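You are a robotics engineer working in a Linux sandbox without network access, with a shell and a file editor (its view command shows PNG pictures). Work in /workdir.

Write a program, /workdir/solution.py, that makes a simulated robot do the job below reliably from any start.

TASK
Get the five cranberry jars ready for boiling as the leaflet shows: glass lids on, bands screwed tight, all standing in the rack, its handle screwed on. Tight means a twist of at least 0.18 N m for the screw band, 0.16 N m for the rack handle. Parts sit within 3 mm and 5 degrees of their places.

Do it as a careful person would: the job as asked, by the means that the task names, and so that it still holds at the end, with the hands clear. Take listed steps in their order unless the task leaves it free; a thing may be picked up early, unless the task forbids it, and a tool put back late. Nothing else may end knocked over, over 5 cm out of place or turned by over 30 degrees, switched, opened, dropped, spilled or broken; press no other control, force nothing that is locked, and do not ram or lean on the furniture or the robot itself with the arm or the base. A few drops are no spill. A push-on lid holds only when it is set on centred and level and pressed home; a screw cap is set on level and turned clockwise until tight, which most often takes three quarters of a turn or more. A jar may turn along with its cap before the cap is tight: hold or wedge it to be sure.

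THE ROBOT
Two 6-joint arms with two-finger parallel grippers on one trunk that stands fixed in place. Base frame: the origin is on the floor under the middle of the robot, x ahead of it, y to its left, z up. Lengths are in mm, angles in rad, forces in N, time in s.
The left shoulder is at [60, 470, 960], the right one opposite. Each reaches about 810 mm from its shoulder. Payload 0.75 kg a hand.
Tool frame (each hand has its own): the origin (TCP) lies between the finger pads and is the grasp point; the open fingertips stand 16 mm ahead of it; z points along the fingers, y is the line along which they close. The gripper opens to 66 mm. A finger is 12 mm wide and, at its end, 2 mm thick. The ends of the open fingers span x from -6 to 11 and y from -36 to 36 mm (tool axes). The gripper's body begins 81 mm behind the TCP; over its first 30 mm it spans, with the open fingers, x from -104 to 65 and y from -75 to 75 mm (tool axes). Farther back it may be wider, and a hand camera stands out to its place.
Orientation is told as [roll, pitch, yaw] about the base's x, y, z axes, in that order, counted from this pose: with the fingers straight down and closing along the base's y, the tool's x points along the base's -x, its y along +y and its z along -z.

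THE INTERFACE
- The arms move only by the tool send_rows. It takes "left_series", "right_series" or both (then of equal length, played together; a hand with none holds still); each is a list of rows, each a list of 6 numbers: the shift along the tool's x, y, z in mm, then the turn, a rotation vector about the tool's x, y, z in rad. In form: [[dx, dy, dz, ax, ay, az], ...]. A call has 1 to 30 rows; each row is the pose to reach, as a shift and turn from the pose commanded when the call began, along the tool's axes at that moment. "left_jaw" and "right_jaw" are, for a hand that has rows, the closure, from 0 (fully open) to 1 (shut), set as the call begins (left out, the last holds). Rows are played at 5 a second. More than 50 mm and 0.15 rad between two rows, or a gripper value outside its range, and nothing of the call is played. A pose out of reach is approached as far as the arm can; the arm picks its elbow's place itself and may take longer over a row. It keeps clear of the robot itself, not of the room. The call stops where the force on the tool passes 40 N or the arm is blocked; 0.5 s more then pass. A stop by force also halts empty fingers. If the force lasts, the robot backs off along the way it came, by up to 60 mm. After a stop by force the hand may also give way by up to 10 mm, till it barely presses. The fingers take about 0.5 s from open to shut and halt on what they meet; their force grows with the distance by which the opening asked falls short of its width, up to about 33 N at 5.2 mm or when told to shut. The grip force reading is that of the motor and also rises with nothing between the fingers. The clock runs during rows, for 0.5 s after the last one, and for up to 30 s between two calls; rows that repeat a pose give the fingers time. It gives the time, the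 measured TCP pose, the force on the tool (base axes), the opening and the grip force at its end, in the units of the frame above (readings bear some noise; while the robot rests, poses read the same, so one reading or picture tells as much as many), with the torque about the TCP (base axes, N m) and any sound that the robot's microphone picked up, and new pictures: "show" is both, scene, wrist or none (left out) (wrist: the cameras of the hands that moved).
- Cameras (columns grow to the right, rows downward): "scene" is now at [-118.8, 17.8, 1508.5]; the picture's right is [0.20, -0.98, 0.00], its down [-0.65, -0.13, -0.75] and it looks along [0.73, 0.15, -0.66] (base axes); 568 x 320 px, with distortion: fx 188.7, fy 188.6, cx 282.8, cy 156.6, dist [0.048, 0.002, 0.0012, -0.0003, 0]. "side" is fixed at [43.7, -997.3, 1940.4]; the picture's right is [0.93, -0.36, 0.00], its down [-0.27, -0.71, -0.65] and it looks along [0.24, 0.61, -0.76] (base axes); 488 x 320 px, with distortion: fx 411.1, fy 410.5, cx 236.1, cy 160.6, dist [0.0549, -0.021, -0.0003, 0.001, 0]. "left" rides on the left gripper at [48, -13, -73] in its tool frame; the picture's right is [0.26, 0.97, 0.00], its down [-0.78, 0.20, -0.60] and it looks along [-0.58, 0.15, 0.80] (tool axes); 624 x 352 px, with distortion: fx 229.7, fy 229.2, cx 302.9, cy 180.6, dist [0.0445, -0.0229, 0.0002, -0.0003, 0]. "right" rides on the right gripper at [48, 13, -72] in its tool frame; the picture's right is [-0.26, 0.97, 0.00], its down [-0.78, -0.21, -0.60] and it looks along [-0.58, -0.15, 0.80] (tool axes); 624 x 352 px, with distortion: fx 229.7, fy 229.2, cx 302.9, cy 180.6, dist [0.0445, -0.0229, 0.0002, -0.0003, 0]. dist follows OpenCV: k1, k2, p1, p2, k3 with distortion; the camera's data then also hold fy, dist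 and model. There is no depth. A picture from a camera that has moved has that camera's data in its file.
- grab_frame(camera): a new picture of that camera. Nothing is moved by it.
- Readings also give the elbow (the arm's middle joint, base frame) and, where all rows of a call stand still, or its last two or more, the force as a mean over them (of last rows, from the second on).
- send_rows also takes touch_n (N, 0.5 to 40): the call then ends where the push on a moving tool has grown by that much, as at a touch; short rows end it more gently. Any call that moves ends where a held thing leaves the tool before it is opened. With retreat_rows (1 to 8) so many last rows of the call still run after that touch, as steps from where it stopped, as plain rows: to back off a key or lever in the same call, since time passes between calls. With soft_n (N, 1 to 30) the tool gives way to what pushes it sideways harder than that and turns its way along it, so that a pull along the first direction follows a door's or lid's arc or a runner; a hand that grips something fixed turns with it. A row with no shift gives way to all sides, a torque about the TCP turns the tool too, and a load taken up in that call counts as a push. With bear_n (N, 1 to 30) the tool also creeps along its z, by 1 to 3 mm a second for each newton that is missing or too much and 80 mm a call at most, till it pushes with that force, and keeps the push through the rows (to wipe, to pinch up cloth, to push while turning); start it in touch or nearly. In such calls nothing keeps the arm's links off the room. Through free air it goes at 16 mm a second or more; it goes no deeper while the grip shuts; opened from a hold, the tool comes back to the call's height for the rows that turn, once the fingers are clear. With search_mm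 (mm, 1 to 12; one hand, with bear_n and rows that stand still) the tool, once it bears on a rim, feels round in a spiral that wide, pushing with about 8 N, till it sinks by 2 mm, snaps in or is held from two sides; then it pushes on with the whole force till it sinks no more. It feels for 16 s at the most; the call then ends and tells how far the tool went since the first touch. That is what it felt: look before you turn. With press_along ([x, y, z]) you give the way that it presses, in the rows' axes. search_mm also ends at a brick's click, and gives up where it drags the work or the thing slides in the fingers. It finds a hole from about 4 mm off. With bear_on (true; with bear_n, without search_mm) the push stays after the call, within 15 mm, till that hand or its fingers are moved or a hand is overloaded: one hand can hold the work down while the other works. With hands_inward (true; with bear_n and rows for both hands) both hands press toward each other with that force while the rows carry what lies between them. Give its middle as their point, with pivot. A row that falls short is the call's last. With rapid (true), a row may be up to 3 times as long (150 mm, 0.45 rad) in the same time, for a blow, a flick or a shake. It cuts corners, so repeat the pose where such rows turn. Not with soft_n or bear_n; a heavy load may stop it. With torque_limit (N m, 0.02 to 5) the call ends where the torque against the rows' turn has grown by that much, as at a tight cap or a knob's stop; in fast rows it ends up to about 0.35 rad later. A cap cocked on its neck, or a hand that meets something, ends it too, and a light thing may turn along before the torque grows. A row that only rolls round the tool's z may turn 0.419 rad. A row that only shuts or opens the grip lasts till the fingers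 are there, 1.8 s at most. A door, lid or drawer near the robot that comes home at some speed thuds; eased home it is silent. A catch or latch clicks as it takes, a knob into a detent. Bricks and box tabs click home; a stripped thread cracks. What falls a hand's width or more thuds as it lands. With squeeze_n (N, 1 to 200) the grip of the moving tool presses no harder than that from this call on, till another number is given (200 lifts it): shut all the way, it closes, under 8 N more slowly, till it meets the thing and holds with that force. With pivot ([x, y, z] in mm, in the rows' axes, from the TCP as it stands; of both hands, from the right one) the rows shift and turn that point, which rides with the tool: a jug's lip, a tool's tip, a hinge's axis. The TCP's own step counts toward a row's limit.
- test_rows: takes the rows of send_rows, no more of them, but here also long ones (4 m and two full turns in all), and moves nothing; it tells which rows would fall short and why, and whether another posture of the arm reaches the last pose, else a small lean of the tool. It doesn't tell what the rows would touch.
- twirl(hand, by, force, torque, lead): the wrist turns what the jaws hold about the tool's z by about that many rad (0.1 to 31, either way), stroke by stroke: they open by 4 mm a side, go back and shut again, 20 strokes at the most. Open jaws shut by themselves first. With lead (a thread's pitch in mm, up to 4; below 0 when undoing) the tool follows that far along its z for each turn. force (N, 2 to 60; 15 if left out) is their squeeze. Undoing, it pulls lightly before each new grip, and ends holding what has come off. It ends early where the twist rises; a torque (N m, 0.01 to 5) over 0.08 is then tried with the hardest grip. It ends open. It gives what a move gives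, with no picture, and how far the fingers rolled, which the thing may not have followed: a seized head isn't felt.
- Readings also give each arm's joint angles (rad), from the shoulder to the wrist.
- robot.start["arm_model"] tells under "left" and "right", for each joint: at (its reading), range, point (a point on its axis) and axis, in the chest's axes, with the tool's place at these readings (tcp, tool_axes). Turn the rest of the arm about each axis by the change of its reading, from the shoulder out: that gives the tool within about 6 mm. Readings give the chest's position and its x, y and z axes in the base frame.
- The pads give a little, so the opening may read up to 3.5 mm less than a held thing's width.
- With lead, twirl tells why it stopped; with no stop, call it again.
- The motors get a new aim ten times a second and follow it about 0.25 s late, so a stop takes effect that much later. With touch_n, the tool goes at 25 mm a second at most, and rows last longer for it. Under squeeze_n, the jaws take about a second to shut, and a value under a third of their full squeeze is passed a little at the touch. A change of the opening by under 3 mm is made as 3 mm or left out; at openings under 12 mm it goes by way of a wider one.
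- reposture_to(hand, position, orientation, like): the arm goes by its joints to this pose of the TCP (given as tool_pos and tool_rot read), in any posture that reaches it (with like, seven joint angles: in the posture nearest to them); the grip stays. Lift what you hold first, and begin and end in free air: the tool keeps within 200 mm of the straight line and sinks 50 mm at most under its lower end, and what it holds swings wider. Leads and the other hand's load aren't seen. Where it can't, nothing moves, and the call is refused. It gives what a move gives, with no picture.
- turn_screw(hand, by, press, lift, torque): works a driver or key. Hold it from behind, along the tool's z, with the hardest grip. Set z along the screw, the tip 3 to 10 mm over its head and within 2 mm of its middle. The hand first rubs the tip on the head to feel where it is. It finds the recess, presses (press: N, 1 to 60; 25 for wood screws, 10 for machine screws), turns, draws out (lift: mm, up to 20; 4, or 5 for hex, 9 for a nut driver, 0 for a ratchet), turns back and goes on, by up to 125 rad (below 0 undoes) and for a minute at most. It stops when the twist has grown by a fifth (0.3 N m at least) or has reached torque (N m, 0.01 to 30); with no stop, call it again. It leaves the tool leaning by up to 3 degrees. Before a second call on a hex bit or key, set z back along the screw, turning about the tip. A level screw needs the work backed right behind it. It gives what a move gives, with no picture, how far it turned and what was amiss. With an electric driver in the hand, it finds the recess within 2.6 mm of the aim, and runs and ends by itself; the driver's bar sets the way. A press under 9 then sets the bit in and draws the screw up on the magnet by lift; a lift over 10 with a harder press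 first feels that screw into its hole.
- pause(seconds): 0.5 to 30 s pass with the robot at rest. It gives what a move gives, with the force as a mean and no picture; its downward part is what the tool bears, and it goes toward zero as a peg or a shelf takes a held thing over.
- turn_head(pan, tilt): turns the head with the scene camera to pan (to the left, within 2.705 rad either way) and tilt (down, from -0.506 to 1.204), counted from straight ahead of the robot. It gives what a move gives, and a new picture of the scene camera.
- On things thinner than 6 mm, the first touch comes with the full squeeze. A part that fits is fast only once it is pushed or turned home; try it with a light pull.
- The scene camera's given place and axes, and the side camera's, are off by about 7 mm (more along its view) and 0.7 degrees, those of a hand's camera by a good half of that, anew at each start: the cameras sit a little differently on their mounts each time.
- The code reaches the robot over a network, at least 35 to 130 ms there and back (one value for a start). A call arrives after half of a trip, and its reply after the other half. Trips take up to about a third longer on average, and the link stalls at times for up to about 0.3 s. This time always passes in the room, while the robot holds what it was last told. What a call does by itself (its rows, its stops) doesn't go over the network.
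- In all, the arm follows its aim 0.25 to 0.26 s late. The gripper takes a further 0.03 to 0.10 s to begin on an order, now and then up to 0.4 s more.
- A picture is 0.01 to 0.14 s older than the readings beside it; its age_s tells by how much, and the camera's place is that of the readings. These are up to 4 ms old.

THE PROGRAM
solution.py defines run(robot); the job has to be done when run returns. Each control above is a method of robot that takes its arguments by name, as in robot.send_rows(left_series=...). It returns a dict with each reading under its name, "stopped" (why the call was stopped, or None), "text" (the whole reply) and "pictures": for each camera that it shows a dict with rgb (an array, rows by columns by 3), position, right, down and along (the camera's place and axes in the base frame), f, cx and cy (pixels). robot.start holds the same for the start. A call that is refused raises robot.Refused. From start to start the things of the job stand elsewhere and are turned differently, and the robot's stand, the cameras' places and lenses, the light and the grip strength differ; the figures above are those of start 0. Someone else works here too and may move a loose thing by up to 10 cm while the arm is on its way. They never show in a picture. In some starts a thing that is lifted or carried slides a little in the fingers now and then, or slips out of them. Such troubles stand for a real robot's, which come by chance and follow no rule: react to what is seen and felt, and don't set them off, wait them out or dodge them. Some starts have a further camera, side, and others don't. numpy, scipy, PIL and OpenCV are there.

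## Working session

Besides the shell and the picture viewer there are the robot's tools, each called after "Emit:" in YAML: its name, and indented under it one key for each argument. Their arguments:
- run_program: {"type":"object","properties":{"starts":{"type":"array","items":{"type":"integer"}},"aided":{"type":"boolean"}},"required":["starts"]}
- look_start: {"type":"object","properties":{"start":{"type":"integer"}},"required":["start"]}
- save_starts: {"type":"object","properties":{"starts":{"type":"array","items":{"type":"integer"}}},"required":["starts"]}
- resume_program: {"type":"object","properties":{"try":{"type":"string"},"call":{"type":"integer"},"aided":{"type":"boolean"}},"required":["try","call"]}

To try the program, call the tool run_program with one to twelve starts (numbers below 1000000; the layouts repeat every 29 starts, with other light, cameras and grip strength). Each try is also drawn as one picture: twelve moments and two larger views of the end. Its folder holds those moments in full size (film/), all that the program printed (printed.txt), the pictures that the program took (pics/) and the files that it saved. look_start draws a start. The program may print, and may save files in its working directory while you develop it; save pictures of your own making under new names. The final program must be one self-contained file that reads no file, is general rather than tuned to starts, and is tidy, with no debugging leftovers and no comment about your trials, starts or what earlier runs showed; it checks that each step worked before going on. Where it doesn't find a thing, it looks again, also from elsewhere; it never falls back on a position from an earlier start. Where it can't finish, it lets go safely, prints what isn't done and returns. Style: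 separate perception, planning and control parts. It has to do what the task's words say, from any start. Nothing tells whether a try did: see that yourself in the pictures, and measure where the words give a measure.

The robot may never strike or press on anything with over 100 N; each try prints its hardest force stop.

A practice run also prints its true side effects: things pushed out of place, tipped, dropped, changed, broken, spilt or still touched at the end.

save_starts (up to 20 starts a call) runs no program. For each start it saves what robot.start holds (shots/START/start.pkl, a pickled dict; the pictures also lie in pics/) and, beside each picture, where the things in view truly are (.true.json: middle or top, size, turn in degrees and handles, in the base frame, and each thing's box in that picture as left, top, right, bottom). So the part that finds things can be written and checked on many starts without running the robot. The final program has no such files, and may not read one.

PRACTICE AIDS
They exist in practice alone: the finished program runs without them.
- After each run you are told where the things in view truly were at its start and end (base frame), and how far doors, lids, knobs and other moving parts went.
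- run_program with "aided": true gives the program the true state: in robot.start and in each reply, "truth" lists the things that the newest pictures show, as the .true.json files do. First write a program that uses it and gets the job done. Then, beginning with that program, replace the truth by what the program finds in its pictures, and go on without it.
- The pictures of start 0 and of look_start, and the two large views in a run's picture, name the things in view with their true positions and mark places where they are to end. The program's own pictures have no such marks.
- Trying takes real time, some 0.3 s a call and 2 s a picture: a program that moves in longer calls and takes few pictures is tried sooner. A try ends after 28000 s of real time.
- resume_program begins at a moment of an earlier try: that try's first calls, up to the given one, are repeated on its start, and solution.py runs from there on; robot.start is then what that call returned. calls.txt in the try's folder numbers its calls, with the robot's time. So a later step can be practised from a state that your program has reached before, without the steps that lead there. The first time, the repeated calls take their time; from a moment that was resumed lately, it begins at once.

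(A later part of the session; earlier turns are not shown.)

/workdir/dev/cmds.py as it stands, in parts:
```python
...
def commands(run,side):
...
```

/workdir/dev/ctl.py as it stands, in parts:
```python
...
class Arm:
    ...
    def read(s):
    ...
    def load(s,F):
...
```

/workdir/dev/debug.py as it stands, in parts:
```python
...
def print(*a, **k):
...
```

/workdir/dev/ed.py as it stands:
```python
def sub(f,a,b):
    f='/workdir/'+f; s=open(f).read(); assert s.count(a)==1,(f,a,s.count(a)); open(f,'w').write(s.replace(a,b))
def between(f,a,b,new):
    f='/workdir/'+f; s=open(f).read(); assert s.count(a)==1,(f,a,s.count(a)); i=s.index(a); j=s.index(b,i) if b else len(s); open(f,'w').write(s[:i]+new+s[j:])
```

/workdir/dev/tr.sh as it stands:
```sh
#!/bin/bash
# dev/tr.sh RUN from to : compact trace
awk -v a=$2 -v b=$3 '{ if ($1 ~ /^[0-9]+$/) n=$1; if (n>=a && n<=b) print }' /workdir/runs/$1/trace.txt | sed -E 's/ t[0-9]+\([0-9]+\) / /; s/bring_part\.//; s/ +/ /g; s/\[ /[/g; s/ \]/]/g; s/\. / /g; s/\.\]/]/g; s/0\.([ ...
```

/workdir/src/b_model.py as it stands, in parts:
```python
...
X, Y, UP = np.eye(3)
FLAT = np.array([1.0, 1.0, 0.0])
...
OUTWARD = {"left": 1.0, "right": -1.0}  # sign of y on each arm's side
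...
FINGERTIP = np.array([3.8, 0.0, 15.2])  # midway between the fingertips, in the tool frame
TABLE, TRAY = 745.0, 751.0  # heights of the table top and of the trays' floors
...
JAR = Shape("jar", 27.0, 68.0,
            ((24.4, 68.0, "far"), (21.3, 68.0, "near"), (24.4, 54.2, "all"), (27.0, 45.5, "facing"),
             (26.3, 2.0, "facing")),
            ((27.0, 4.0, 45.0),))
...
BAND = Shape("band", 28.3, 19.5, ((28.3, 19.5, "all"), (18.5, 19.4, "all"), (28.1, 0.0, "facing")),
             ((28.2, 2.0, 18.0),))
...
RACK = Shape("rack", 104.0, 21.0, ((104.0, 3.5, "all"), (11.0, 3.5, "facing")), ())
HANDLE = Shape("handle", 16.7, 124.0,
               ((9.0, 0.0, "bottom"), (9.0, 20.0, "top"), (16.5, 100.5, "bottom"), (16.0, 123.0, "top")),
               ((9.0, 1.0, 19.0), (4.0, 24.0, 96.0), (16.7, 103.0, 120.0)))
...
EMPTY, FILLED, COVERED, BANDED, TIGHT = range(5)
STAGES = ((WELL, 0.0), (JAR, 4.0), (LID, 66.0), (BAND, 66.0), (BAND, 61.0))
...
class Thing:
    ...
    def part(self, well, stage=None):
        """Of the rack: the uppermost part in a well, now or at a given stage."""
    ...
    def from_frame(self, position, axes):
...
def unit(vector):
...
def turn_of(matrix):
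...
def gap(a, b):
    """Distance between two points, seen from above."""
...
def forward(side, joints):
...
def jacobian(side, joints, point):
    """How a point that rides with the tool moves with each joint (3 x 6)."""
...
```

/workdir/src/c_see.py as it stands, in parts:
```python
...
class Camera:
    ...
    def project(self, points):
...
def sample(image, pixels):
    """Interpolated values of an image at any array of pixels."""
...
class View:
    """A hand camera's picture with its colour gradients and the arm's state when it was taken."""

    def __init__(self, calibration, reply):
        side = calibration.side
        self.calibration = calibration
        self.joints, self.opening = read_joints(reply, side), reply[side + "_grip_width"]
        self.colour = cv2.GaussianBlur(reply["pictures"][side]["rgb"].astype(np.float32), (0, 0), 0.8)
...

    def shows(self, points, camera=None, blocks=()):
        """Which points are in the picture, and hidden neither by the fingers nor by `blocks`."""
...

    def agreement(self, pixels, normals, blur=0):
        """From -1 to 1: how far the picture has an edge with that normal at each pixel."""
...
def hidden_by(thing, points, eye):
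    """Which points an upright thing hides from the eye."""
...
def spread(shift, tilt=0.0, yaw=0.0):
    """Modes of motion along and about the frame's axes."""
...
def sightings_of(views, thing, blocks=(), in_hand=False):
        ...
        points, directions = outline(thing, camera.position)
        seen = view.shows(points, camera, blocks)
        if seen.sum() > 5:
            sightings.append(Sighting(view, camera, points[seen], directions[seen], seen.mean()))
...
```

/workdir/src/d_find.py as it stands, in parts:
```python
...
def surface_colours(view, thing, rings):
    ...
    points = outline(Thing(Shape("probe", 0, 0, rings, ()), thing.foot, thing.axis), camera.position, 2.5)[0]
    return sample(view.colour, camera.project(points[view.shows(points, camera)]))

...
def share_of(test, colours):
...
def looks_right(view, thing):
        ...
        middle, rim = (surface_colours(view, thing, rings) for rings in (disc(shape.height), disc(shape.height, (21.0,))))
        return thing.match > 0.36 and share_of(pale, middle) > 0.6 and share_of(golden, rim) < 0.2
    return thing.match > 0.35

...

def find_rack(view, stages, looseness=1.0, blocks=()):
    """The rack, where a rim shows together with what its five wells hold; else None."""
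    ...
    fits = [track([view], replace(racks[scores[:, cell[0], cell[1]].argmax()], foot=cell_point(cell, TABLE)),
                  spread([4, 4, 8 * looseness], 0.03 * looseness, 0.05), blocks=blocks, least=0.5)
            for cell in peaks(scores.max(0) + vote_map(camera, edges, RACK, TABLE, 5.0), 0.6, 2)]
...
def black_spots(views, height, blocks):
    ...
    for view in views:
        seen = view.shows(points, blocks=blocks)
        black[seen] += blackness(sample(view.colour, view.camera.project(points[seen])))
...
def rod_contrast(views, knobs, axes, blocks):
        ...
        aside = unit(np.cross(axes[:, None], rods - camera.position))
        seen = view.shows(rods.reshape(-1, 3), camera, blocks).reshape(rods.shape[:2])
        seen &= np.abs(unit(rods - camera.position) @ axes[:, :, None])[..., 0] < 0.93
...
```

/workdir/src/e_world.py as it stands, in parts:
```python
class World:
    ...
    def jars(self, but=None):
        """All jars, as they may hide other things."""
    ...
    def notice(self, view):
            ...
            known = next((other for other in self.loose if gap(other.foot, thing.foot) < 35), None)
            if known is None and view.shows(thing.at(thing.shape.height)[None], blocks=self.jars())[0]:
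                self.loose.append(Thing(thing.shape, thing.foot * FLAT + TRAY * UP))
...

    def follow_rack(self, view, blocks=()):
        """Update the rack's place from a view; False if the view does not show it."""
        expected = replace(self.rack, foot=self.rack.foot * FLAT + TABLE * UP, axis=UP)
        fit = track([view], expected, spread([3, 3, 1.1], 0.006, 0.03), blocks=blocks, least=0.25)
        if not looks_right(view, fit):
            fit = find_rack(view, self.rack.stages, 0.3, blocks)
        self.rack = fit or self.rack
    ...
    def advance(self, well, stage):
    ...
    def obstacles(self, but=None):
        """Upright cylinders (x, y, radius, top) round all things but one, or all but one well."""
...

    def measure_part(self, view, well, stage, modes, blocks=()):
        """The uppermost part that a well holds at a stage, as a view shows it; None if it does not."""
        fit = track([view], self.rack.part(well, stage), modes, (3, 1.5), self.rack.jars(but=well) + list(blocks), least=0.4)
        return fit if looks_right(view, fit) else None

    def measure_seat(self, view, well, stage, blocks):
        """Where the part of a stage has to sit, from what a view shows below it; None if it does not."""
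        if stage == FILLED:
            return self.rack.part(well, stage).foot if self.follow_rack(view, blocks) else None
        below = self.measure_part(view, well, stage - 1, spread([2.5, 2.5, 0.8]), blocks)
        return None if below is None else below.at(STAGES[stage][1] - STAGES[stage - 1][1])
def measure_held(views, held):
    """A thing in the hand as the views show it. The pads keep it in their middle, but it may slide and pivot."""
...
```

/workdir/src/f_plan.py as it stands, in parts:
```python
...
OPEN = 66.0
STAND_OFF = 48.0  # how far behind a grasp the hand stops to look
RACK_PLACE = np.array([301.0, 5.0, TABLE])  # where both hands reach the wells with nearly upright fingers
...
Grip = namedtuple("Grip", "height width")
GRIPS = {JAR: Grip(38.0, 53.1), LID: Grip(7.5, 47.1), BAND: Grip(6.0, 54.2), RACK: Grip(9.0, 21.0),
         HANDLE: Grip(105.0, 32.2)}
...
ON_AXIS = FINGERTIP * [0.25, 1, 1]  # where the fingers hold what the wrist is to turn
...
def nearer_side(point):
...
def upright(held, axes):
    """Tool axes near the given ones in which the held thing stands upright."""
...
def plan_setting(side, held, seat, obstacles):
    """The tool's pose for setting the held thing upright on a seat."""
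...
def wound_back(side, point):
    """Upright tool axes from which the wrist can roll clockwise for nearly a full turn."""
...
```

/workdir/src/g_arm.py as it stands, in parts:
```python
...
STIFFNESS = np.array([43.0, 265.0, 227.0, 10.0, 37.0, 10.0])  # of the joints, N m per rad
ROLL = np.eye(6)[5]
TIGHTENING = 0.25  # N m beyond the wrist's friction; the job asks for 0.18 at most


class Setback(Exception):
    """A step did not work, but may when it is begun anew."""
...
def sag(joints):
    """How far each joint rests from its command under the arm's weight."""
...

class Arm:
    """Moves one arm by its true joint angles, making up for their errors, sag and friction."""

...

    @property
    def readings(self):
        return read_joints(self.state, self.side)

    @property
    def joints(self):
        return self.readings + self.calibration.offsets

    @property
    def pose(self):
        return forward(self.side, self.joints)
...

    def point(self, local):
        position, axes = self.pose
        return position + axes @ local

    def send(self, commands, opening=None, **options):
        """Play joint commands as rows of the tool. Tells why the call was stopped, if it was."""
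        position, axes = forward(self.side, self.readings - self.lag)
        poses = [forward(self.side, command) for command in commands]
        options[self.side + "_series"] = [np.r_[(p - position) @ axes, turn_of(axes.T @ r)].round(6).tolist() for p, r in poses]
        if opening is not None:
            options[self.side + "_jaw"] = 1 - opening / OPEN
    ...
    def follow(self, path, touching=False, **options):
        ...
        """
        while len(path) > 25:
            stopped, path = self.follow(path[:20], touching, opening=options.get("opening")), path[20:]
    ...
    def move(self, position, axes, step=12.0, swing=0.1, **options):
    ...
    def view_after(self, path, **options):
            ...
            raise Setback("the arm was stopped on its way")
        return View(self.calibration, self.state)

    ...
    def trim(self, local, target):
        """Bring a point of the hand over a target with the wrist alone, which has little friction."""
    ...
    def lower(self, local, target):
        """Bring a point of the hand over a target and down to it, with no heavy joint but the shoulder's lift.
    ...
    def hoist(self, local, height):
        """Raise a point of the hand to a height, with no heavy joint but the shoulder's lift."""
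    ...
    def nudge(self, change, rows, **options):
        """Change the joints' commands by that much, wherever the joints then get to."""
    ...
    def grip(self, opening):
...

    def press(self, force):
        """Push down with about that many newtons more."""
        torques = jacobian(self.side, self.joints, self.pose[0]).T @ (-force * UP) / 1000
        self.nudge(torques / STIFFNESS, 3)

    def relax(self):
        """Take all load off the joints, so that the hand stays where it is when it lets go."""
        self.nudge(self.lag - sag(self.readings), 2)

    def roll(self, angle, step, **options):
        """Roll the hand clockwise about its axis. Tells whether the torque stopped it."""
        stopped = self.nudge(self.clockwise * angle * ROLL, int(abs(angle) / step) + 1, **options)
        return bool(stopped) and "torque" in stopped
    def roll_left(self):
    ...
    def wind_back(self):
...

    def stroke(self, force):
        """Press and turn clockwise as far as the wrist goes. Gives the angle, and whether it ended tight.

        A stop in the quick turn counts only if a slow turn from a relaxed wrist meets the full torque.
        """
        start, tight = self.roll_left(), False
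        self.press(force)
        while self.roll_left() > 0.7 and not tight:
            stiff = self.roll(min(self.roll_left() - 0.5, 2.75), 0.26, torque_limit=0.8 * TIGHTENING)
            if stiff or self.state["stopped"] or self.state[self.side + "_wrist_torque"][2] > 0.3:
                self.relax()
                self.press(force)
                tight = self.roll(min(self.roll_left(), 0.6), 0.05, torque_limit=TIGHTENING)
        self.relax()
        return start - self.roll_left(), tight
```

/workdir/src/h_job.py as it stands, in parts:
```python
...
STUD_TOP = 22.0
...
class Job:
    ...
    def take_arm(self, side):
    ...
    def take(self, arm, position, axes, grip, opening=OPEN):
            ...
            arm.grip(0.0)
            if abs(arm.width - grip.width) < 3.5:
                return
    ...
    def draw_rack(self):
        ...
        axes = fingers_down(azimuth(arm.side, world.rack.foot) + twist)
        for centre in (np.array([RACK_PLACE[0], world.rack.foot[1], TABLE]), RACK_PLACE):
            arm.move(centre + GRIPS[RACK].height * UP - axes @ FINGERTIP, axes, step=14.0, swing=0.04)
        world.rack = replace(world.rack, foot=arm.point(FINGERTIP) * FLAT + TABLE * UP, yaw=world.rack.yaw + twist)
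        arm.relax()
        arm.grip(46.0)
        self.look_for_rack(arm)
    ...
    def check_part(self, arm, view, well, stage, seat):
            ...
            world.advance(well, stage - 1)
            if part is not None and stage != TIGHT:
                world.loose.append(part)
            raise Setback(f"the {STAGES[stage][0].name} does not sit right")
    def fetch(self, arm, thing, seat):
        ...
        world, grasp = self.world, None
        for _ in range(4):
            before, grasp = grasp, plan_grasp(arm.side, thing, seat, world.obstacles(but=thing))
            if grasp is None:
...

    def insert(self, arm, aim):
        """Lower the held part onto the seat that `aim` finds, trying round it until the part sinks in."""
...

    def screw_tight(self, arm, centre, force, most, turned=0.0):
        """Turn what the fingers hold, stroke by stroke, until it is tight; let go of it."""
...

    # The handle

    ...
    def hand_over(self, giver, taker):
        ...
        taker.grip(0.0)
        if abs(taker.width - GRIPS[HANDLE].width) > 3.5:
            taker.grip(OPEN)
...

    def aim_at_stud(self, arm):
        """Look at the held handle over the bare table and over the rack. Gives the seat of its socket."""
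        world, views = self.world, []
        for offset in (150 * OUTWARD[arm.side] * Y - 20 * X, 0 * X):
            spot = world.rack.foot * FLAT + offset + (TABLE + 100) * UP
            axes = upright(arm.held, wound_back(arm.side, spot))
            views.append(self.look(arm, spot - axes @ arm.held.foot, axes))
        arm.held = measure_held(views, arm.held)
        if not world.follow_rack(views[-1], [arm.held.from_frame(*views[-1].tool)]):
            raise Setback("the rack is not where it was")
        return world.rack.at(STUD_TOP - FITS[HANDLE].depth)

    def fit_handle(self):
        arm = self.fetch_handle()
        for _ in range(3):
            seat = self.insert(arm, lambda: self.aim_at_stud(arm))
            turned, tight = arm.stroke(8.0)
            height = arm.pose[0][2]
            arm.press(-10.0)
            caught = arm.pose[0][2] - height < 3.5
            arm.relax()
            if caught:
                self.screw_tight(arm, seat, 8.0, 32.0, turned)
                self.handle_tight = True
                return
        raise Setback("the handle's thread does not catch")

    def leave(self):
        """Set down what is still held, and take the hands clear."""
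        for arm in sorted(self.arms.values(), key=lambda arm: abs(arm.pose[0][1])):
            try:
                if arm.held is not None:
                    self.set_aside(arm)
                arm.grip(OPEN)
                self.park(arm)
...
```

```bash
cd /workdir && dev/tr.sh 019_start2 371 440; cat runs/019_start2/printed.txt; ls runs/019_start2
```

```text
371 r tighten_band.screw_tight.let_go [321.9 -56.7 861] z(.003 .018) F [0 0 -3] Tz -.07 w 65.8 PIC 
 part 4 band [324.1 -58.1 807] ax(-.021 -.017) m.73 rel [-2.3 -0.2 -0.4] | true [322.0, -59.0, 816.0] tilt 0
STEP 371 fit_handle
372 r fit_handle.fetch_handle.locate_handle.take_arm.park [287.9 -440.1 1001.7] z(-.011 -.003) F [-0 1 -2] Tz -.06 w 65.8 
373 l fit_handle.fetch_handle.locate_handle.look [619.7 420.5 983.1] z(.124 -.017) F [-10 0 -4] Tz .09 w 65.8 PIC 
374 l fit_handle.fetch_handle.locate_handle.look [616.2 399.8 979.6] z(.133 -.011) F [11 -2 3] Tz -.07 w 65.8 PIC 
 handle None
375 l fit_handle.fetch_handle.locate_handle.views_around.look [540.5 522.6 959.2] z(.000 -.003) F [8 1 0] Tz .08 w 65.8 PIC 
 handle handle [628.1 406.9 748.9] ax(.013 -.018) m.45
376 l fit_handle.fetch_handle.look [625.2 405.3 901.5] z(-.006 -.001) F [-11 2 -2] Tz -.01 w 65.8 PIC 
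377 l fit_handle.fetch_handle.pick_up.take.move [625.8 407.6 862.5] z(.011 -.003) F [0 -0 2] Tz -.05 w 65.8 
378 l fit_handle.fetch_handle.pick_up.take.lower [625.2 410.5 851.9] z(-.004 .011) F [-6 0 -0] Tz -.09 w 65.8 
 lower off [-0.9 0.7 -1.5]
379 l fit_handle.fetch_handle.pick_up.take.grip [625.4 410.7 852] z(-.004 .011) F [-9 1 -0] Tz -.04 w 32.6 
380 l fit_handle.fetch_handle.shift.move [624.7 410.9 882] z(-.008 .011) F [0 0 -3] Tz -.01 w 32.6 
381 l fit_handle.insert.aim_at_stud.look [283.7 157.2 944.2] z(-.008 .008) F [1 1 -3] Tz -.08 w 32.6 PIC 
382 l fit_handle.insert.aim_at_stud.look [301 6.6 947.9] z(.002 .001) F [-4 7 -3] Tz -.09 w 32.6 PIC 
 held handle [0.3 0 118.7] ax(-.002 .000) m.59 -> handle [-1.9 -0.9 118.5] ax(.011 .008) m.36 est [300.4 11.7 906.6]
 rack True rack [299.5 6.7 744.8] ax(-.006 .000) m.57 yaw2.7 | true [297.0, 9.0, 756.0] tilt 0
383 l fit_handle.insert [300.5 0.7 879] z(-.007 -.015) F [0 -0 1] Tz .04 w 32.6 
384 l fit_handle.insert.lower [300.8 0.1 867.2] z(-.006 -.005) F [-3 5 5] Tz -.07 w 32.6 
 lower off [0.5 -1.3 4.6]
385 l fit_handle.insert.hoist [300.8 0.4 879.4] z(.001 -.018) F [3 -5 -3] Tz 0.0 w 32.6 
386 l fit_handle.insert.lower [301.3 -0.5 867.2] z(-.002 -.007) F [0 -2 6] Tz -.03 w 32.6 
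 lower off [1.5 -2.2 4.6]
387 l fit_handle.insert.hoist [300 2.2 876.5] z(-.005 -.005) F [2 -2 -3] Tz -.03 w 32.6 
388 l fit_handle.insert.lower [301.8 -0 867.3] z(-.000 -.007) F [-2 5 5] Tz 0.0 w 32.6 
 lower off [2.1 -1.6 4.7]
389 l fit_handle.insert.hoist [301.9 0.1 878] z(.008 -.018) F [2 -4 -2] Tz -.02 w 32.6 
390 l fit_handle.insert.aim_at_stud.look [280.3 152 945.9] z(-.008 -.008) F [2 -4 -1] Tz .06 w 32.6 PIC 
391 l fit_handle.insert.aim_at_stud.look [301.8 2.8 949.3] z(-.005 -.014) F [-3 7 -3] Tz -.06 w 32.6 PIC 
 held handle [-1.9 -0.9 118.5] ax(.011 .008) m.36 -> handle [-1.8 -1.7 117.8] ax(.013 .016) m.44 est [301.3 7.1 908.7]
 rack True rack [299.5 6.8 745.2] ax(-.006 .001) m.56 yaw2.8 | true [297.0, 9.0, 756.0] tilt 0
392 l fit_handle.insert [300.7 3 878.9] z(-.007 -.014) F [-0 -0 1] Tz .07 w 32.6 
393 l fit_handle.insert.lower [300.7 1.9 862.5] z(-.015 -.006) F [0 -0 1] Tz .09 w 32.6 
 lower off [0.2 0.2 0.1]
394 l fit_handle.stroke.press [301 4.4 859.1] z(-.018 .003) F [0 2 9] Tz .04 w 32.6 
395 l fit_handle.stroke.roll [299 9.2 858.3] z(-.015 -.001) F [2 -4 9] Tz 0.1 w 32.6 
396 l fit_handle.stroke.roll [302.6 6 857.2] z(-.020 .005) F [1 -0 7] Tz .13 w 32.6 
397 l fit_handle.stroke.relax [302.5 5.9 857.2] z(-.019 .006) F [-1 1 -4] Tz .02 w 32.6 
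 stroke (np.float64(5.423541214342228), False)
398 l fit_handle.press [302.4 5.9 857.2] z(-.020 .007) F [0 1 -13] Tz .02 w 32.6 
399 l fit_handle.relax [302.5 5.9 857.2] z(-.019 .006) F [2 -4 -1] Tz 0.0 w 32.6 
400 l fit_handle.screw_tight.grip [302.1 6.6 857.3] z(-.022 .009) F [-1 2 -1] Tz -.03 w 56.6 
401 l fit_handle.screw_tight.wind_back.roll [296.5 11 857.7] z(-.021 .007) F [-1 2 -1] Tz -.06 w 56.6 
402 l fit_handle.screw_tight.wind_back.roll [299.2 3 857.9] z(-.022 .002) F [1 -2 -0] Tz -.08 w 56.6 
403 l fit_handle.screw_tight.grip [300.8 3 858] z(-.018 -.001) F [4 -7 0] Tz -.03 w 32.6 
404 l fit_handle.screw_tight.stroke.press [300.8 3.1 858] z(-.017 -.001) F [2 -4 4] Tz -.05 w 32.6 
405 l fit_handle.screw_tight.stroke.roll [298.2 10.8 857.3] z(-.014 .002) F [3 -4 6] Tz .12 w 32.6 
406 l fit_handle.screw_tight.stroke.roll [303.8 5.5 857] z(-.012 .003) F [0 -2 1] Tz .06 w 32.6 
407 l fit_handle.screw_tight.stroke.relax [303.7 5.4 856.9] z(-.013 .001) F [-0 1 -0] Tz -.02 w 32.6 
 stroke (np.float64(5.354299908830031), False)
408 l fit_handle.screw_tight.grip [303.3 6 857] z(-.015 .006) F [-2 2 -1] Tz -.02 w 56.6 
409 l fit_handle.screw_tight.wind_back.roll [297.3 10.3 857.4] z(-.017 .002) F [0 1 -1] Tz -.08 w 56.6 
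410 l fit_handle.screw_tight.wind_back.roll [300.8 1.9 857.5] z(-.012 -.006) F [2 -4 0] Tz -.06 w 56.6 
411 l fit_handle.screw_tight.trim [300.6 2.5 856.4] z(-.012 -.003) F [4 -6 0] Tz -.05 w 56.6 
412 l fit_handle.screw_tight.grip [300.7 2.9 856.2] z(-.012 -.003) F [2 -4 0] Tz .05 w 32.6 
413 l fit_handle.screw_tight.stroke.press [300.7 3 856.2] z(-.012 -.002) F [0 2 1] Tz .04 w 32.6 
414 l fit_handle.screw_tight.stroke.roll [297.8 11 855.8] z(-.014 .006) F [0 -1 4] Tz .08 w 32.6 
415 l fit_handle.screw_tight.stroke.roll [304 5.4 855.6] z(-.015 .002) F [2 -2 4] Tz .12 w 32.6 
416 l fit_handle.screw_tight.stroke.relax [303.8 5.4 855.6] z(-.015 .002) F [1 -2 0] Tz -.04 w 32.6 
 stroke (np.float64(5.358349400606659), False)
417 l fit_handle.screw_tight.grip [303.6 5.7 855.6] z(-.016 .005) F [0 -1 -1] Tz -.02 w 56.6 
418 l fit_handle.screw_tight.wind_back.roll [297 11 856.6] z(-.021 .006) F [-0 -0 0] Tz -.07 w 56.6 
419 l fit_handle.screw_tight.wind_back.roll [299.5 3.7 856.7] z(-.022 .004) F [1 -2 -1] Tz -.05 w 56.6 
420 l fit_handle.screw_tight.grip [300.7 4 856.6] z(-.020 .003) F [1 -0 -1] Tz -0.1 w 32.6 
421 l fit_handle.screw_tight.stroke.press [300.8 4 856.6] z(-.017 .001) F [2 -4 8] Tz -.04 w 32.6 
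422 l fit_handle.screw_tight.stroke.roll [298 10.3 855.9] z(-.014 -.001) F [0 -1 1] Tz -.41 w 32.6 STOP stopped in row 11 (left hand): the torque grew by the amount asked; the commanded pose
423 l fit_handle.screw_tight.stroke.relax [297.7 10.4 856] z(-.015 -.000) F [-1 1 -11] Tz -.36 w 32.6 
424 l fit_handle.screw_tight.stroke.press [297.9 10.4 856] z(-.012 -.001) F [1 -1 0] Tz -0.2 w 32.6 
425 l fit_handle.screw_tight.stroke.roll [298.2 10.5 856] z(-.012 -.001) F [1 -1 1] Tz -.34 w 32.6 STOP stopped in row 4 (left hand): the torque grew by the amount asked; the commanded pose 
426 l fit_handle.screw_tight.stroke.relax [298 10.6 856] z(-.013 .000) F [1 -1 -7] Tz -0.3 w 32.6 
 stroke (np.float64(2.768401259414327), True)
427 l fit_handle.screw_tight.let_go.grip [297.6 10.1 856.3] z(-.015 -.004) F [0 -0 -2] Tz -.09 w 65.6 
428 l fit_handle.screw_tight.let_go [299.2 9.3 912.6] z(-.003 -.018) F [-0 0 -3] Tz -.08 w 65.6 PIC 
429 l leave.grip [299.3 8.8 913.5] z(-.003 -.018) F [0 1 -3] Tz -.06 w 65.6 
430 l leave.park [281.7 439.2 1001.9] z(-.011 .001) F [1 -2 -1] Tz .06 w 65.6 
431 r leave.grip [289.7 -441.5 1006] z(.002 -.002) F [-0 -1 -0] Tz -.01 w 65.8 
!! Done: five closed jars stand in the rack, and its handle is on.
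Once more, as the seat is not seen
Once more, as the seat is not seen
Done: five closed jars stand in the rack, and its handle is on.
calls.txt
film
film.png
log.pkl
pics
printed.txt
solution.py
states.pkl
trace.txt
```

```bash
cd /workdir && python3 - <<'E'
import pickle
L=pickle.load(open('runs/019_start2/log.pkl','rb'))
for i in (264,422,423):
    t,kw,r=L[i]; print(t,{k:v for k,v in kw.items() if 'series' not in k}); print([k for k in r]); print(r['text'][:1500]); print()
E
dev/tr.sh 019_start22 10 30; cat dev/sv.py
```

```text
tighten_band.take.grip {'left_jaw': 1.0}
['stopped', 'text', 'clock', 'left_tool_pos', 'left_tool_rot', 'left_wrist_force', 'left_mean force', 'left_wrist_torque', 'left_grip_width', 'left_grasp_force', 'left_joint angles', 'left_elbow', 'right_tool_pos', 'right_tool_rot', 'right_wrist_force', 'right_mean force', 'right_wrist_torque', 'right_grip_width', 'right_grasp_force', 'right_joint angles', 'right_elbow', "left joints allow a turn about the tool's z of", 'chest position', 'chest axes', 'head pan, tilt', 'truth', 'pictures']
clock: 577.7
left_tool_pos: [319.2, 81.3, 832.2]
left_tool_rot: [0.003, -0.026, 1.992]
left_wrist_force: [1.6, -1.3, 4.2]
left_mean force: [0.31, 0.13, 2.32]
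left_wrist_torque: [0.02, 0.09, -0.04]
left_grip_width: 54.6
left_grasp_force: 25.3
left_joint angles: [0.983, 0.571, 0.0, 1.518, 0.0, 1.079, 2.974]
left_elbow: [177.9, 294.3, 1180.1]
right_tool_pos: [291.9, -446.8, 1016.5]
right_tool_rot: [-0.057, 0.016, 0.12]
right_wrist_force: [0.0, 0.7, -0.5]
right_mean force: [0.57, -0.11, -0.43]
right_wrist_torque: [-0.02, -0.05, -0.04]
right_grip_width: 65.8
right_grasp_force: 0.1
right_joint angles: [0.148, -0.394, 0.0, 2.112, -0.058, 1.443, 0.035]
right_elbow: [-0.1, -479.0, 1259.8]
left joints allow a turn about the tool's z of: [5.934, 0.0]
chest position: [0.0, 0.0, 960.3]
chest axes: [[1.0, 0.0, 0.0], [0.0, 1.0, 0.0], [0.0, 0.0, 1.0]]
head pan, tilt: [-0.143, 0.693]

fit_handle.screw_tight.stroke.roll {'torque_limit': 0.2}
['stopped', 'text', 'clock', 'left_tool_pos', 'left_tool_rot', 'left_wrist_force', 'left_wrist_torque', 'left_grip_width', 'left_grasp_force', 'left_joint angles', 'left_elbow', 'right_tool_pos', 'right_tool_rot', 'right_wrist_force', 'right_wrist_torque', 'right_grip_width', 'right_grasp_force', 'right_joint angles', 'right_elbow', "left joints allow a turn about the tool's z of", 'chest position', 'chest axes', 'head pan, tilt', 'stopped in row 11 (left hand)', 'truth', 'pictures']
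clock: 896.5
left_tool_pos: [299.0, 11.9, 870.7]
left_tool_rot: [0.0, 0.028, -0.892]
left_wrist_force: [0.5, -0.7, 1.3]
left_wrist_torque: [0.22, -0.03, -0.41]
left_grip_width: 32.6
left_grasp_force: 25.0
left_joint angles: [1.087, 0.681, 0.0, 1.18, 0.005, 1.311, 0.194]
left_elbow: [169.1, 262.1, 1155.9]
right_tool_pos: [294.1, -446.0, 1020.8]
right_tool_rot: [-0.052, 0.0, 0.133]
right_wrist_force: [0.4, 0.4, -0.1]
right_wrist_torque: [-0.01, 0.01, -0.04]
right_grip_width: 65.8
right_grasp_force: 0.1
right_joint angles: [0.147, -0.4, 0.0, 2.103, -0.052, 1.442, 0.019]
right_elbow: [-1.2, -479.0, 1259.9]
left joints allow a turn about the tool's z of: [3.142, -2.793]
chest position: [0.0, 0.0, 960.3]
chest axes: [[1.0, 0.0, 0.0], [0.0, 1.0, 0.0], [0.0, 0.0, 1.0]]
head pan, tilt: [-0.143, 0.693]
stopped in row 11 (left hand): the torque grew by the amount asked; the commanded pose is now the measured one

fit_handle.screw_tight.stroke.relax {}
['stopped', 'text', 'clock', 'left_tool_pos', 'left_tool_rot', 'left_wrist_force', 'left_wrist_torque', 'left_grip_width', 'left_grasp_force', 'left_joint angles', 'left_elbow', 'right_tool_pos', 'right_tool_rot', 'right_wrist_force', 'right_wrist_torque', 'right_grip_width', 'right_grasp_force', 'right_joint angles', 'right_elbow', "left joints allow a turn about the tool's z of", 'chest position', 'chest axes', 'head pan, tilt', 'truth', 'pictures']
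clock: 897.6
left_tool_pos: [298.8, 12.0, 870.8]
left_tool_rot: [0.0, 0.029, -0.889]
left_wrist_force: [-0.9, 0.9, -11.4]
left_wrist_torque: [-0.2, -0.02, -0.36]
left_grip_width: 32.6
left_grasp_force: 25.2
left_joint angles: [1.087, 0.681, 0.0, 1.18, 0.005, 1.312, 0.197]
left_elbow: [169.1, 262.1, 1155.9]
right_tool_pos: [294.1, -446.0, 1020.8]
right_tool_rot: [-0.052, 0.0, 0.133]
right_wrist_force: [-0.7, -0.3, 0.6]
right_wrist_torque: [0.0, -0.01, -0.02]
right_grip_width: 65.8
right_grasp_force: 0.2
right_joint angles: [0.147, -0.4, 0.0, 2.103, -0.052, 1.442, 0.019]
right_elbow: [-1.2, -479.0, 1259.9]
left joints allow a turn about the tool's z of: [3.142, -2.793]
chest position: [0.1, -0.1, 960.3]
chest axes: [[1.0, 0.0, -0.0001], [0.0, 1.0, 0.0001], [0.0001, -0.0001, 1.0]]
head pan, tilt: [-0.143, 0.693]

10 l survey.look [417.3 42.1 936.4] z(.007 -.004) F [-5 8 -2] Tz .03 w 66.0 PIC 
11 l survey.look [379.6 0.6 965.2] z(.079 -.118) F [6 -8 2] Tz -.02 w 66.0 PIC 
12 l survey.look [387.5 286.9 992.3] z(-.000 .002) F [4 -2 2] Tz .07 w 66.0 PIC 
 mount left [47.9 -11.1 -74.4] .89
 handle handle [435.2 360.8 761.3] ax(.903 -.427) m.32
 SURVEY [('right', array([-11., -2., -0., 33., 7., -19])), ('left', array([4., -0., 1., -18., 13., 1]))] 
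 band [445.4 190.6 751] ax(.000 .000) m.00 
 band [446.5 -273.6 751] ax(.000 .000) m.00 
 band [468.7 -352.5 751] ax(.000 .000) m.00 
 band [434.4 -195.7 751] ax(.000 .000) m.00 
 lid [534.4 -274.6 751] ax(.000 .000) m.00 
 lid [534.5 -188.5 751] ax(.000 .000) m.00 
 lid [601 -201.9 751] ax(.000 .000) m.00 
 jar [610.9 269.3 751] ax(.000 .000) m.00 
 jar [533.5 363.1 751] ax(.000 .000) m.00 
 lid [622.4 -273.7 751] ax(.000 .000) m.00 
 jar [534 191.5 751] ax(.000 .000) m.00 
 jar [622.2 191 751] ax(.000 .000) m.00 
 jar [533.6 277.2 751] ax(.000 .000) m.00 
 rack [506.4 3.7 737.5] ax(.001 -.007) m.63 yaw23.3 
 handle [435.2 360.8 761.3] ax(.903 -.427) m.32
STEP 12 draw_rack
13 l draw_rack.look [492.1 20.1 823.4] z(.206 -.215) F [-7 7 1] Tz .08 w 66.0 PIC 
 rack True rack [507.1 -3.4 744.7] ax(.002 -.000) m.43 yaw22.7 | true [508.0, -6.0, 756.0] tilt 0
14 l draw_rack.take.move [507.9 -1.6 760] z(.230 -.238) F [-6 7 1] Tz -.01 w 46.1 
15 l draw_rack.take.lower [509.4 -6.5 756.9] z(.233 -.256) F [-0 -0 1] Tz .02 w 46.1 
 lower off [2.3 -3 2.9]
16 l draw_rack.take.lower [506.1 -2.8 751.8] z(.220 -.243) F [-4 4 1] Tz .07 w 46.1 
 lower off [-1 0.6 -2.2]
17 l draw_rack.take.grip [505.5 -2.3 751.3] z(.217 -.237) F [-3 3 3] Tz .15 w 21.1 
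18 l draw_rack.move [311.7 -0.1 757.5] z(.013 -.006) F [0 -1 1] Tz .02 w 7.1 STOP stopped in row 15 (left hand): the held thing left the tool; the commanded pose is now the measured one
19 l draw_rack.move [307.8 3.4 757.2] z(.009 -.010) F [5 -7 -5] Tz .08 w 7.1 
20 l draw_rack.relax [307.6 3.6 757.2] z(.008 -.010) F [2 -2 -4] Tz -.03 w 7.1 
21 l draw_rack.grip [307.4 3.3 757.4] z(.009 -.011) F [1 -1 -1] Tz -.07 w 46.1 
22 l draw_rack.look_for_rack.look [295.9 18.7 963.5] z(-.000 -.006) F [-1 1 -3] Tz -.04 w 66.0 PIC 
 rack True rack [310 -3.1 744] ax(-.003 -.004) m.57 yaw5.8 | true [311.0, -4.0, 756.0] tilt 0
STEP 22 bring_part 1
23 l fetch.look [534.4 196.2 838.4] z(-.001 .001) F [-7 4 -0] Tz .02 w 66.0 PIC 
 measure jar [533.4 190.7 751] ax(.000 .000) m.55 | true [535.0, 189.0, 785.0] tilt 0
24 l fetch.pick_up.take.move [533.2 189.5 793.9] z(-.001 .003) F [1 1 1] Tz -.05 w 66.0 
25 l fetch.pick_up.take.lower [532.4 191.2 787.4] z(.001 .005) F [-0 0 2] Tz .07 w 66.0 
 lower off [-1 0.5 -1.6]
26 l fetch.pick_up.take.grip [531.9 191.5 787.4] z(-.001 .007) F [-4 2 1] Tz -.02 w 52.5 
27 l insert.aim_at_well.look [251.9 -49.2 826.6] z(.001 .008) F [-3 8 -1] Tz -.05 w 52.4 PIC 
 held jar [1.9 0 51.6] ax(.005 .000) m.00 -> jar [3.5 -0.1 56.5] ax(-.004 .001) m.77 | true [253.0, -52.0, 820.0] tilt 0 est [252 -49.7 819.4]
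 rack True rack [310.4 -2.7 744.3] ax(.002 -.004) m.43 yaw6.4 | true [311.0, -4.0, 756.0] tilt 0
28 l insert [256 -49.2 810.9] z(-.001 .002) F [-2 4 -1] Tz .05 w 52.4 
29 l insert.lower [258.1 -50.6 803.1] z(.004 -.002) F [-2 2 4] Tz .03 w 52.4 
 lower off [0.6 -0.1 4.1]
30 l insert.lower [257.6 -49.7 789.8] z(-.000 .003) F [-4 10 4] Tz 0.0 w 52.4 
 lower off [-0 1 2.9]
"""helpers: states of a run"""
exec(open('/workdir/dev/ds.py').read())
SH={s.name:s for s in (JAR,LID,BAND,RACK,HANDLE)}
def _thing(p): return None if p is None else Thing(SH[p[0]],np.array(p[1]),np.array(p[2]),p[3],tuple(p[4]))
class Run:
    def __init__(s,run):
        s.name=run; s.L=log(run); s.S=pickle.load(open(f'/workdir/runs/{run}/states.pkl','rb')); last=s.S[max(s.S)]; s.cal={}
        for h,a in last['arms'].items():
            c=Calibration.__new__(Calibration); c.side,c.offsets,c.mount=h,np.array(a['o']),Camera(tuple(np.array(x) for x in a['lens']),np.array(a['p']),np.array(a['R'])); s.cal[h]=c
    def view(s,i): r=s.L[i][1]; h=[k for k in r['pictures'] if k in SIDES][0]; return View(s.cal[h],r)
    def world(s,i):
        st=s.S[max(k for k in s.S if k<i)]; w=World(); w.loose,w.rack,w.handle=[_thing(t) for t in st['loose']],_thing(st['rack']),_thing(st['handle']); return w
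def sheet(ims,c=2,out='/workdir/view/a.png'):
    while len(ims)%c: ims.append(ims[0]*0)
    cv2.imwrite(out,np.vstack([np.hstack(ims[i:i+c]) for i in range(0,len(ims),c)]))
```

```bash
cd /workdir && cp -r src /tmp/src_019 && python3 - <<'E'
exec(open('dev/ed.py').read())
# ---- view carries the load
sub('src/c_see.py','''    def __init__(self, calibration, reply):
        side = calibration.side
        self.calibration = calibration
''','''    def __init__(self, calibration, reply, held=None):
        side = calibration.side
        self.calibration, self.held = calibration, held
''')
between('src/c_see.py','    def shows(self, points, camera=None, blocks=()):','    def agreement','''    def in_picture(self, points, camera):
        """Which points are in the picture and not behind the fingers."""
        ahead = unit(points - camera.position) @ camera.axes[:, 2] > 0.5
        return ahead & (sample(self.free, camera.project(points))[:, 0] > 0)

    def shows(self, points, blocks=()):
        """Which points are in the picture, and hidden neither by the hand and its load nor by `blocks`."""
        camera = self.camera
        seen = self.in_picture(points, camera)
        for thing in list(blocks) + ([] if self.held is None else [self.held.from_frame(*self.tool)]):
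            seen[seen] = ~hidden_by(thing, points[seen], camera.position)
        return seen

''')
sub('src/c_see.py','        seen = view.shows(points, camera, blocks)\n','        seen = view.in_picture(points, camera) if in_hand else view.shows(points, blocks)\n')
sub('src/d_find.py','points[view.shows(points, camera)]','points[view.shows(points)]')
sub('src/d_find.py','view.shows(points, blocks=blocks)','view.shows(points, blocks)')
sub('src/d_find.py','view.shows(rods.reshape(-1, 3), camera, blocks)','view.shows(rods.reshape(-1, 3), blocks)')
sub('src/d_find.py','def find_rack(view, stages, looseness=1.0, blocks=()):','def find_rack(view, stages, looseness=1.0):')
sub('src/d_find.py','0.03 * looseness, 0.05), blocks=blocks, least=0.5)','0.03 * looseness, 0.05), least=0.5)')
sub('src/d_find.py','''        return thing.match > 0.36 and share_of(pale, middle) > 0.6 and share_of(golden, rim) < 0.2
''','''        on_jar = thing.foot[2] > TRAY + JAR.height / 2  # glass on glass gives only a faint edge
        return thing.match > (0.25 if on_jar else 0.36) and share_of(pale, middle) > 0.6 and share_of(golden, rim) < 0.2
''')
sub('src/e_world.py','[None], blocks=self.jars())[0]','[None], self.jars())[0]')
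sub('src/e_world.py','def follow_rack(self, view, blocks=()):','def follow_rack(self, view):')
sub('src/e_world.py','0.006, 0.03), blocks=blocks, least=0.25)','0.006, 0.03), least=0.12)')
sub('src/e_world.py','find_rack(view, self.rack.stages, 0.3, blocks)','find_rack(view, self.rack.stages, 0.3)')
sub('src/e_world.py','def measure_part(self, view, well, stage, modes, blocks=()):','def measure_part(self, view, well, stage, modes):')
sub('src/e_world.py','self.rack.jars(but=well) + list(blocks), least=0.4)','self.rack.jars(but=well), least=0.4)')
sub('src/e_world.py','def measure_seat(self, view, well, stage, blocks):','def measure_seat(self, view, well, stage):')
sub('src/e_world.py','self.follow_rack(view, blocks) else None','self.follow_rack(view) else None')
sub('src/e_world.py','spread([2.5, 2.5, 0.8]), blocks)','spread([2.5, 2.5, 1.3]))')
sub('src/f_plan.py','RACK: Grip(9.0, 21.0)','RACK: Grip(3.5, 21.0)')

# ---- arm
sub('src/g_arm.py','''TIGHTENING = 0.25  # N m beyond the wrist's friction; the job asks for 0.18 at most
''','''STIFF = 0.2  # N m beyond the wrist's friction at which a thread counts as run down
TIGHTENING = 0.33  # N m to be read, of which some 0.06 is the wrist's friction; the job asks for 0.18 at most
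''')
sub('src/g_arm.py','''class Arm:
''','''def rows_of(side, commands):
    """Joint commands as rows of the tool, counted from the first. A step too long for one row is halved."""
    position, axes = forward(side, commands[0])

    def row(command):
        there, turned = forward(side, command)
        return np.r_[(there - position) @ axes, turn_of(axes.T @ turned)].round(6)

    rows = []
    for before, command in zip(commands, commands[1:]):
        shift, swing = np.linalg.norm((row(command) - row(before)).reshape(2, 3), axis=1)
        if shift > 46 or (swing > 0.14 and not np.allclose(command[:5], before[:5])):
            rows.append(row((before + command) / 2).tolist())
        rows.append(row(command).tolist())
    return rows


class Arm:
''')
sub('src/g_arm.py','''    def point(self, local):
''','''    @property
    def push(self):
        return self.state[self.side + "_wrist_force"][2]

    @property
    def twist(self):
        return self.state[self.side + "_wrist_torque"][2]

    def point(self, local):
''')
between('src/g_arm.py','        position, axes = forward(self.side, self.readings - self.lag)\n','        if opening is not None:','''        options[self.side + "_series"] = rows_of(self.side, [self.readings - self.lag, *commands])
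''')
sub('src/g_arm.py','while len(path) > 25:','while len(path) > 24:')
sub('src/g_arm.py','return View(self.calibration, self.state)','return View(self.calibration, self.state, self.held)')
between('src/g_arm.py','    def press(self, force):','    def roll(self','''    def press(self, force):
        """Push down until about that force is read. The joints' play swallows part of a first push."""
        for _ in range(2):
            if abs(force - self.push) > 3.5:
                torques = jacobian(self.side, self.joints, self.pose[0]).T @ ((self.push - force) * UP) / 1000
                self.nudge(torques / STIFFNESS, 2)

    def relax(self):
        """Take the load off the joints, so that the hand stays where it is when it lets go."""
        self.nudge((self.lag - sag(self.readings)) * (1 - ROLL), 2)

''')
between('src/g_arm.py','    def stroke(self, force):',None,'''    def stroke(self, force):
        """Press and turn clockwise as far as the wrist goes, or till the fingers slide. Tells whether it got stiff."""
        lowest, stiff = self.pose[0][2] - 7, False
        self.press(force)
        while self.roll_left() > 0.7 and self.pose[0][2] > lowest and not stiff:
            stiff = self.roll(min(self.roll_left() - 0.5, 2.75), 0.26, torque_limit=STIFF) or self.twist > TIGHTENING
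        self.relax()
        return stiff

    def wrench(self, force):
        """Press and twist bit by bit, as a stop in full turn swings back. Tells whether the full torque was met."""
        self.press(force)
        if self.roll(0.7, 0.05, torque_limit=STIFF):
            self.press(force)
        for _ in range(8):
            if self.twist < TIGHTENING:
                self.roll((TIGHTENING + 0.07 - self.twist) / STIFFNESS[5], 0.02)
        tight = self.twist >= TIGHTENING
        self.relax()
        return tight
''')

# ---- job
between('src/h_job.py','        for centre in (np.array([RACK_PLACE[0]','        arm.relax()\n        arm.grip(46.0)','''        for centre in (np.array([RACK_PLACE[0], world.rack.foot[1], TABLE]), RACK_PLACE):
            if arm.holds(GRIPS[RACK]):
                arm.move(centre + (GRIPS[RACK].height - 1) * UP - axes @ FINGERTIP, axes, step=14.0, swing=0.04, touching=True)
        world.rack = replace(world.rack, foot=arm.point(FINGERTIP) * FLAT + TABLE * UP, yaw=world.rack.yaw + twist)
''')
sub('src/g_arm.py','''    def send(self, commands''','''    def holds(self, grip):
        return abs(self.width - grip.width) < 3.5

    def send(self, commands''')
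sub('src/h_job.py','if abs(arm.width - grip.width) < 3.5:','if arm.holds(grip):')
sub('src/h_job.py','if abs(taker.width - GRIPS[HANDLE].width) > 3.5:','if not taker.holds(GRIPS[HANDLE]):')
sub('src/h_job.py','''            if part is not None and stage != TIGHT:
''','''            if part is not None:
''')
between('src/h_job.py','        for _ in range(4):\n            expected = world.rack.part(well, stage).foot','    def insert','''        confirmed = False
        for _ in range(4):
            expected = world.rack.part(well, stage).foot
            setting = plan_setting(arm.side, arm.held, expected, world.obstacles(but=well))
            if setting is None:
                raise Setback("the well is out of reach with this grasp")
            position, axes = setting
            view = self.look(arm, position - axes @ viewpoint, axes)
            arm.held = view.held = measure_held([view], arm.held)
            seat = world.measure_seat(view, well, stage)
            if seat is None and confirmed:
                return expected
            if seat is None:
                confirmed = world.measure_seat(self.look_for_rack(arm), well, stage) is not None
            elif gap(seat, expected) < 10:
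                return seat
        raise Setback("the seat is not seen")

''')
between('src/h_job.py','    def screw_tight','    # The handle','''    def regrip(self, arm, centre, grip):
        """Open the fingers, turn the wrist back and take hold again at the centre."""
        arm.grip(min(OPEN, grip.width + 24))
        if arm.roll_left() < 3.0:
            arm.wind_back()
        if arm.point(ON_AXIS)[2] < centre[2] - 3:
            arm.hoist(ON_AXIS, centre[2] + 6)
            arm.lower(ON_AXIS, centre)
        arm.trim(ON_AXIS, centre)
        arm.grip(0.0)
        if not arm.holds(grip):
            raise Setback("the fingers lost what they were turning")

    def screw_tight(self, arm, centre, grip, force, strokes):
        """Turn what the fingers hold until it is tight. The pressing keeps what is under it from turning along."""
        stiff = False
        for _ in range(strokes):
            if arm.roll_left() < 1.2 or arm.point(ON_AXIS)[2] < centre[2] - 4:
                self.regrip(arm, centre, grip)
            if stiff and arm.wrench(1.3 * force):
                return
            stiff = not stiff and arm.stroke(force)
        self.let_go(arm)
        raise Setback("the thread does not come tight")

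    def tighten_band(self, well):
        world = self.world
        arm = self.take_arm(nearer_side(world.rack.part(well).foot))
        for _ in range(4):
            expected = world.rack.part(well).foot
            axes = wound_back(arm.side, expected)
            view = self.look(arm, expected + (GRIPS[BAND].height + STAND_OFF) * UP - axes @ FINGERTIP, axes)
            before = world.measure_part(view, well, BANDED, spread([2.5, 2.5, 2.5], 0.02))
            if before is not None and gap(before.foot, expected) < 10:
                break
            self.look_for_rack(arm)
        else:
            raise Setback("the band is not seen on its jar")
        centre = before.foot * FLAT + (TABLE + STAGES[BANDED][1] + GRIPS[BAND].height) * UP
        self.take(arm, centre - axes @ ON_AXIS, axes, GRIPS[BAND])
        self.screw_tight(arm, centre, GRIPS[BAND], 15.0, 9)
        after = world.measure_part(self.let_go(arm), well, TIGHT, spread([2.5, 2.5, 2.5], 0.04))
        if after is None or after.foot[2] > max(before.foot[2] - 3, world.rack.part(well, TIGHT).foot[2] + 2.3):
            raise Setback("the band is not seen to have gone down its thread")
        world.advance(well, TIGHT)

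''')
between('src/h_job.py','    def aim_at_stud','    def leave','''    def aim_at_stud(self, arm):
        """Look at the held handle over the bare table and over the rack. Gives the seat of its socket."""
        world = self.world
        for _ in range(3):
            expected, views = world.rack.foot, []
            for offset in (150 * OUTWARD[arm.side] * Y - 20 * X, 0 * X):
                spot = expected * FLAT + offset + (TABLE + 100) * UP
                axes = upright(arm.held, wound_back(arm.side, spot))
                views.append(self.look(arm, spot - axes @ arm.held.foot, axes))
            arm.held = measure_held(views, arm.held)
            if not world.follow_rack(views[-1]):
                self.look_for_rack(arm)
            elif gap(world.rack.foot, expected) < 10:
                return world.rack.foot * FLAT + (TABLE + STUD_TOP - FITS[HANDLE].depth) * UP
        raise Setback("the stud is not seen")

    def fit_handle(self):
        """Set the handle on the stud; it may be let go only once its thread has caught."""
        arm = self.fetch_handle()
        for _ in range(3):
            seat = self.insert(arm, lambda: self.aim_at_stud(arm))
            arm.stroke(7.0)
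            height = arm.pose[0][2]
            arm.press(-6.0)
            caught = arm.pose[0][2] - height < 3.5
            arm.relax()
            if caught:
                self.screw_tight(arm, seat * FLAT + arm.point(ON_AXIS)[2] * UP, GRIPS[HANDLE], 7.0, 12)
                self.let_go(arm)
                self.handle_tight = True
                return
        raise Setback("the handle's thread does not catch")

''')
E
grep -n "blocks\|shows(" src/*.py | head -50
```

```text
src/c_see.py:108:    def shows(self, points, blocks=()):
src/c_see.py:109:        """Which points are in the picture, and hidden neither by the hand and its load nor by `blocks`."""
src/c_see.py:112:        for thing in list(blocks) + ([] if self.held is None else [self.held.from_frame(*self.tool)]):
src/c_see.py:158:def unhidden(piece, blocks, eye):
src/c_see.py:160:    seen = ~np.any([hidden_by(thing, points, eye) for thing in blocks] + [np.zeros(len(points), bool)], axis=0)
src/c_see.py:256:def sightings_of(views, thing, blocks=(), in_hand=False):
src/c_see.py:262:        seen = view.in_picture(points, camera) if in_hand else view.shows(points, blocks)
src/c_see.py:268:def track(views, thing, modes, blurs=(3, 1.5), blocks=(), in_hand=False, least=0.3):
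src/c_see.py:274:        sightings = sightings_of(views, thing, blocks, in_hand)
src/d_find.py:44:    return sample(view.colour, camera.project(points[view.shows(points)]))
src/d_find.py:128:def black_spots(views, height, blocks):
src/d_find.py:134:        seen = view.shows(points, blocks)
src/d_find.py:141:def rod_contrast(views, knobs, axes, blocks):
src/d_find.py:148:        seen = view.shows(rods.reshape(-1, 3), blocks).reshape(rods.shape[:2])
src/d_find.py:167:            fit = track(views, guess, spread([3, 3, 2], 0.03, 0.03), blocks=others, least=0.6)
src/e_world.py:43:            if known is None and view.shows(thing.at(thing.shape.height)[None], self.jars())[0]:
src/e_world.py:50:        blocks = self.jars(but=thing)
src/e_world.py:51:        fit = track([view], thing, spread([4, 4, 4], 0.015), blocks=blocks, least=0.4)
src/e_world.py:58:        return track([view], Thing(thing.shape, top - thing.shape.height * UP), spread([1, 1, 0]), (), blocks)
```

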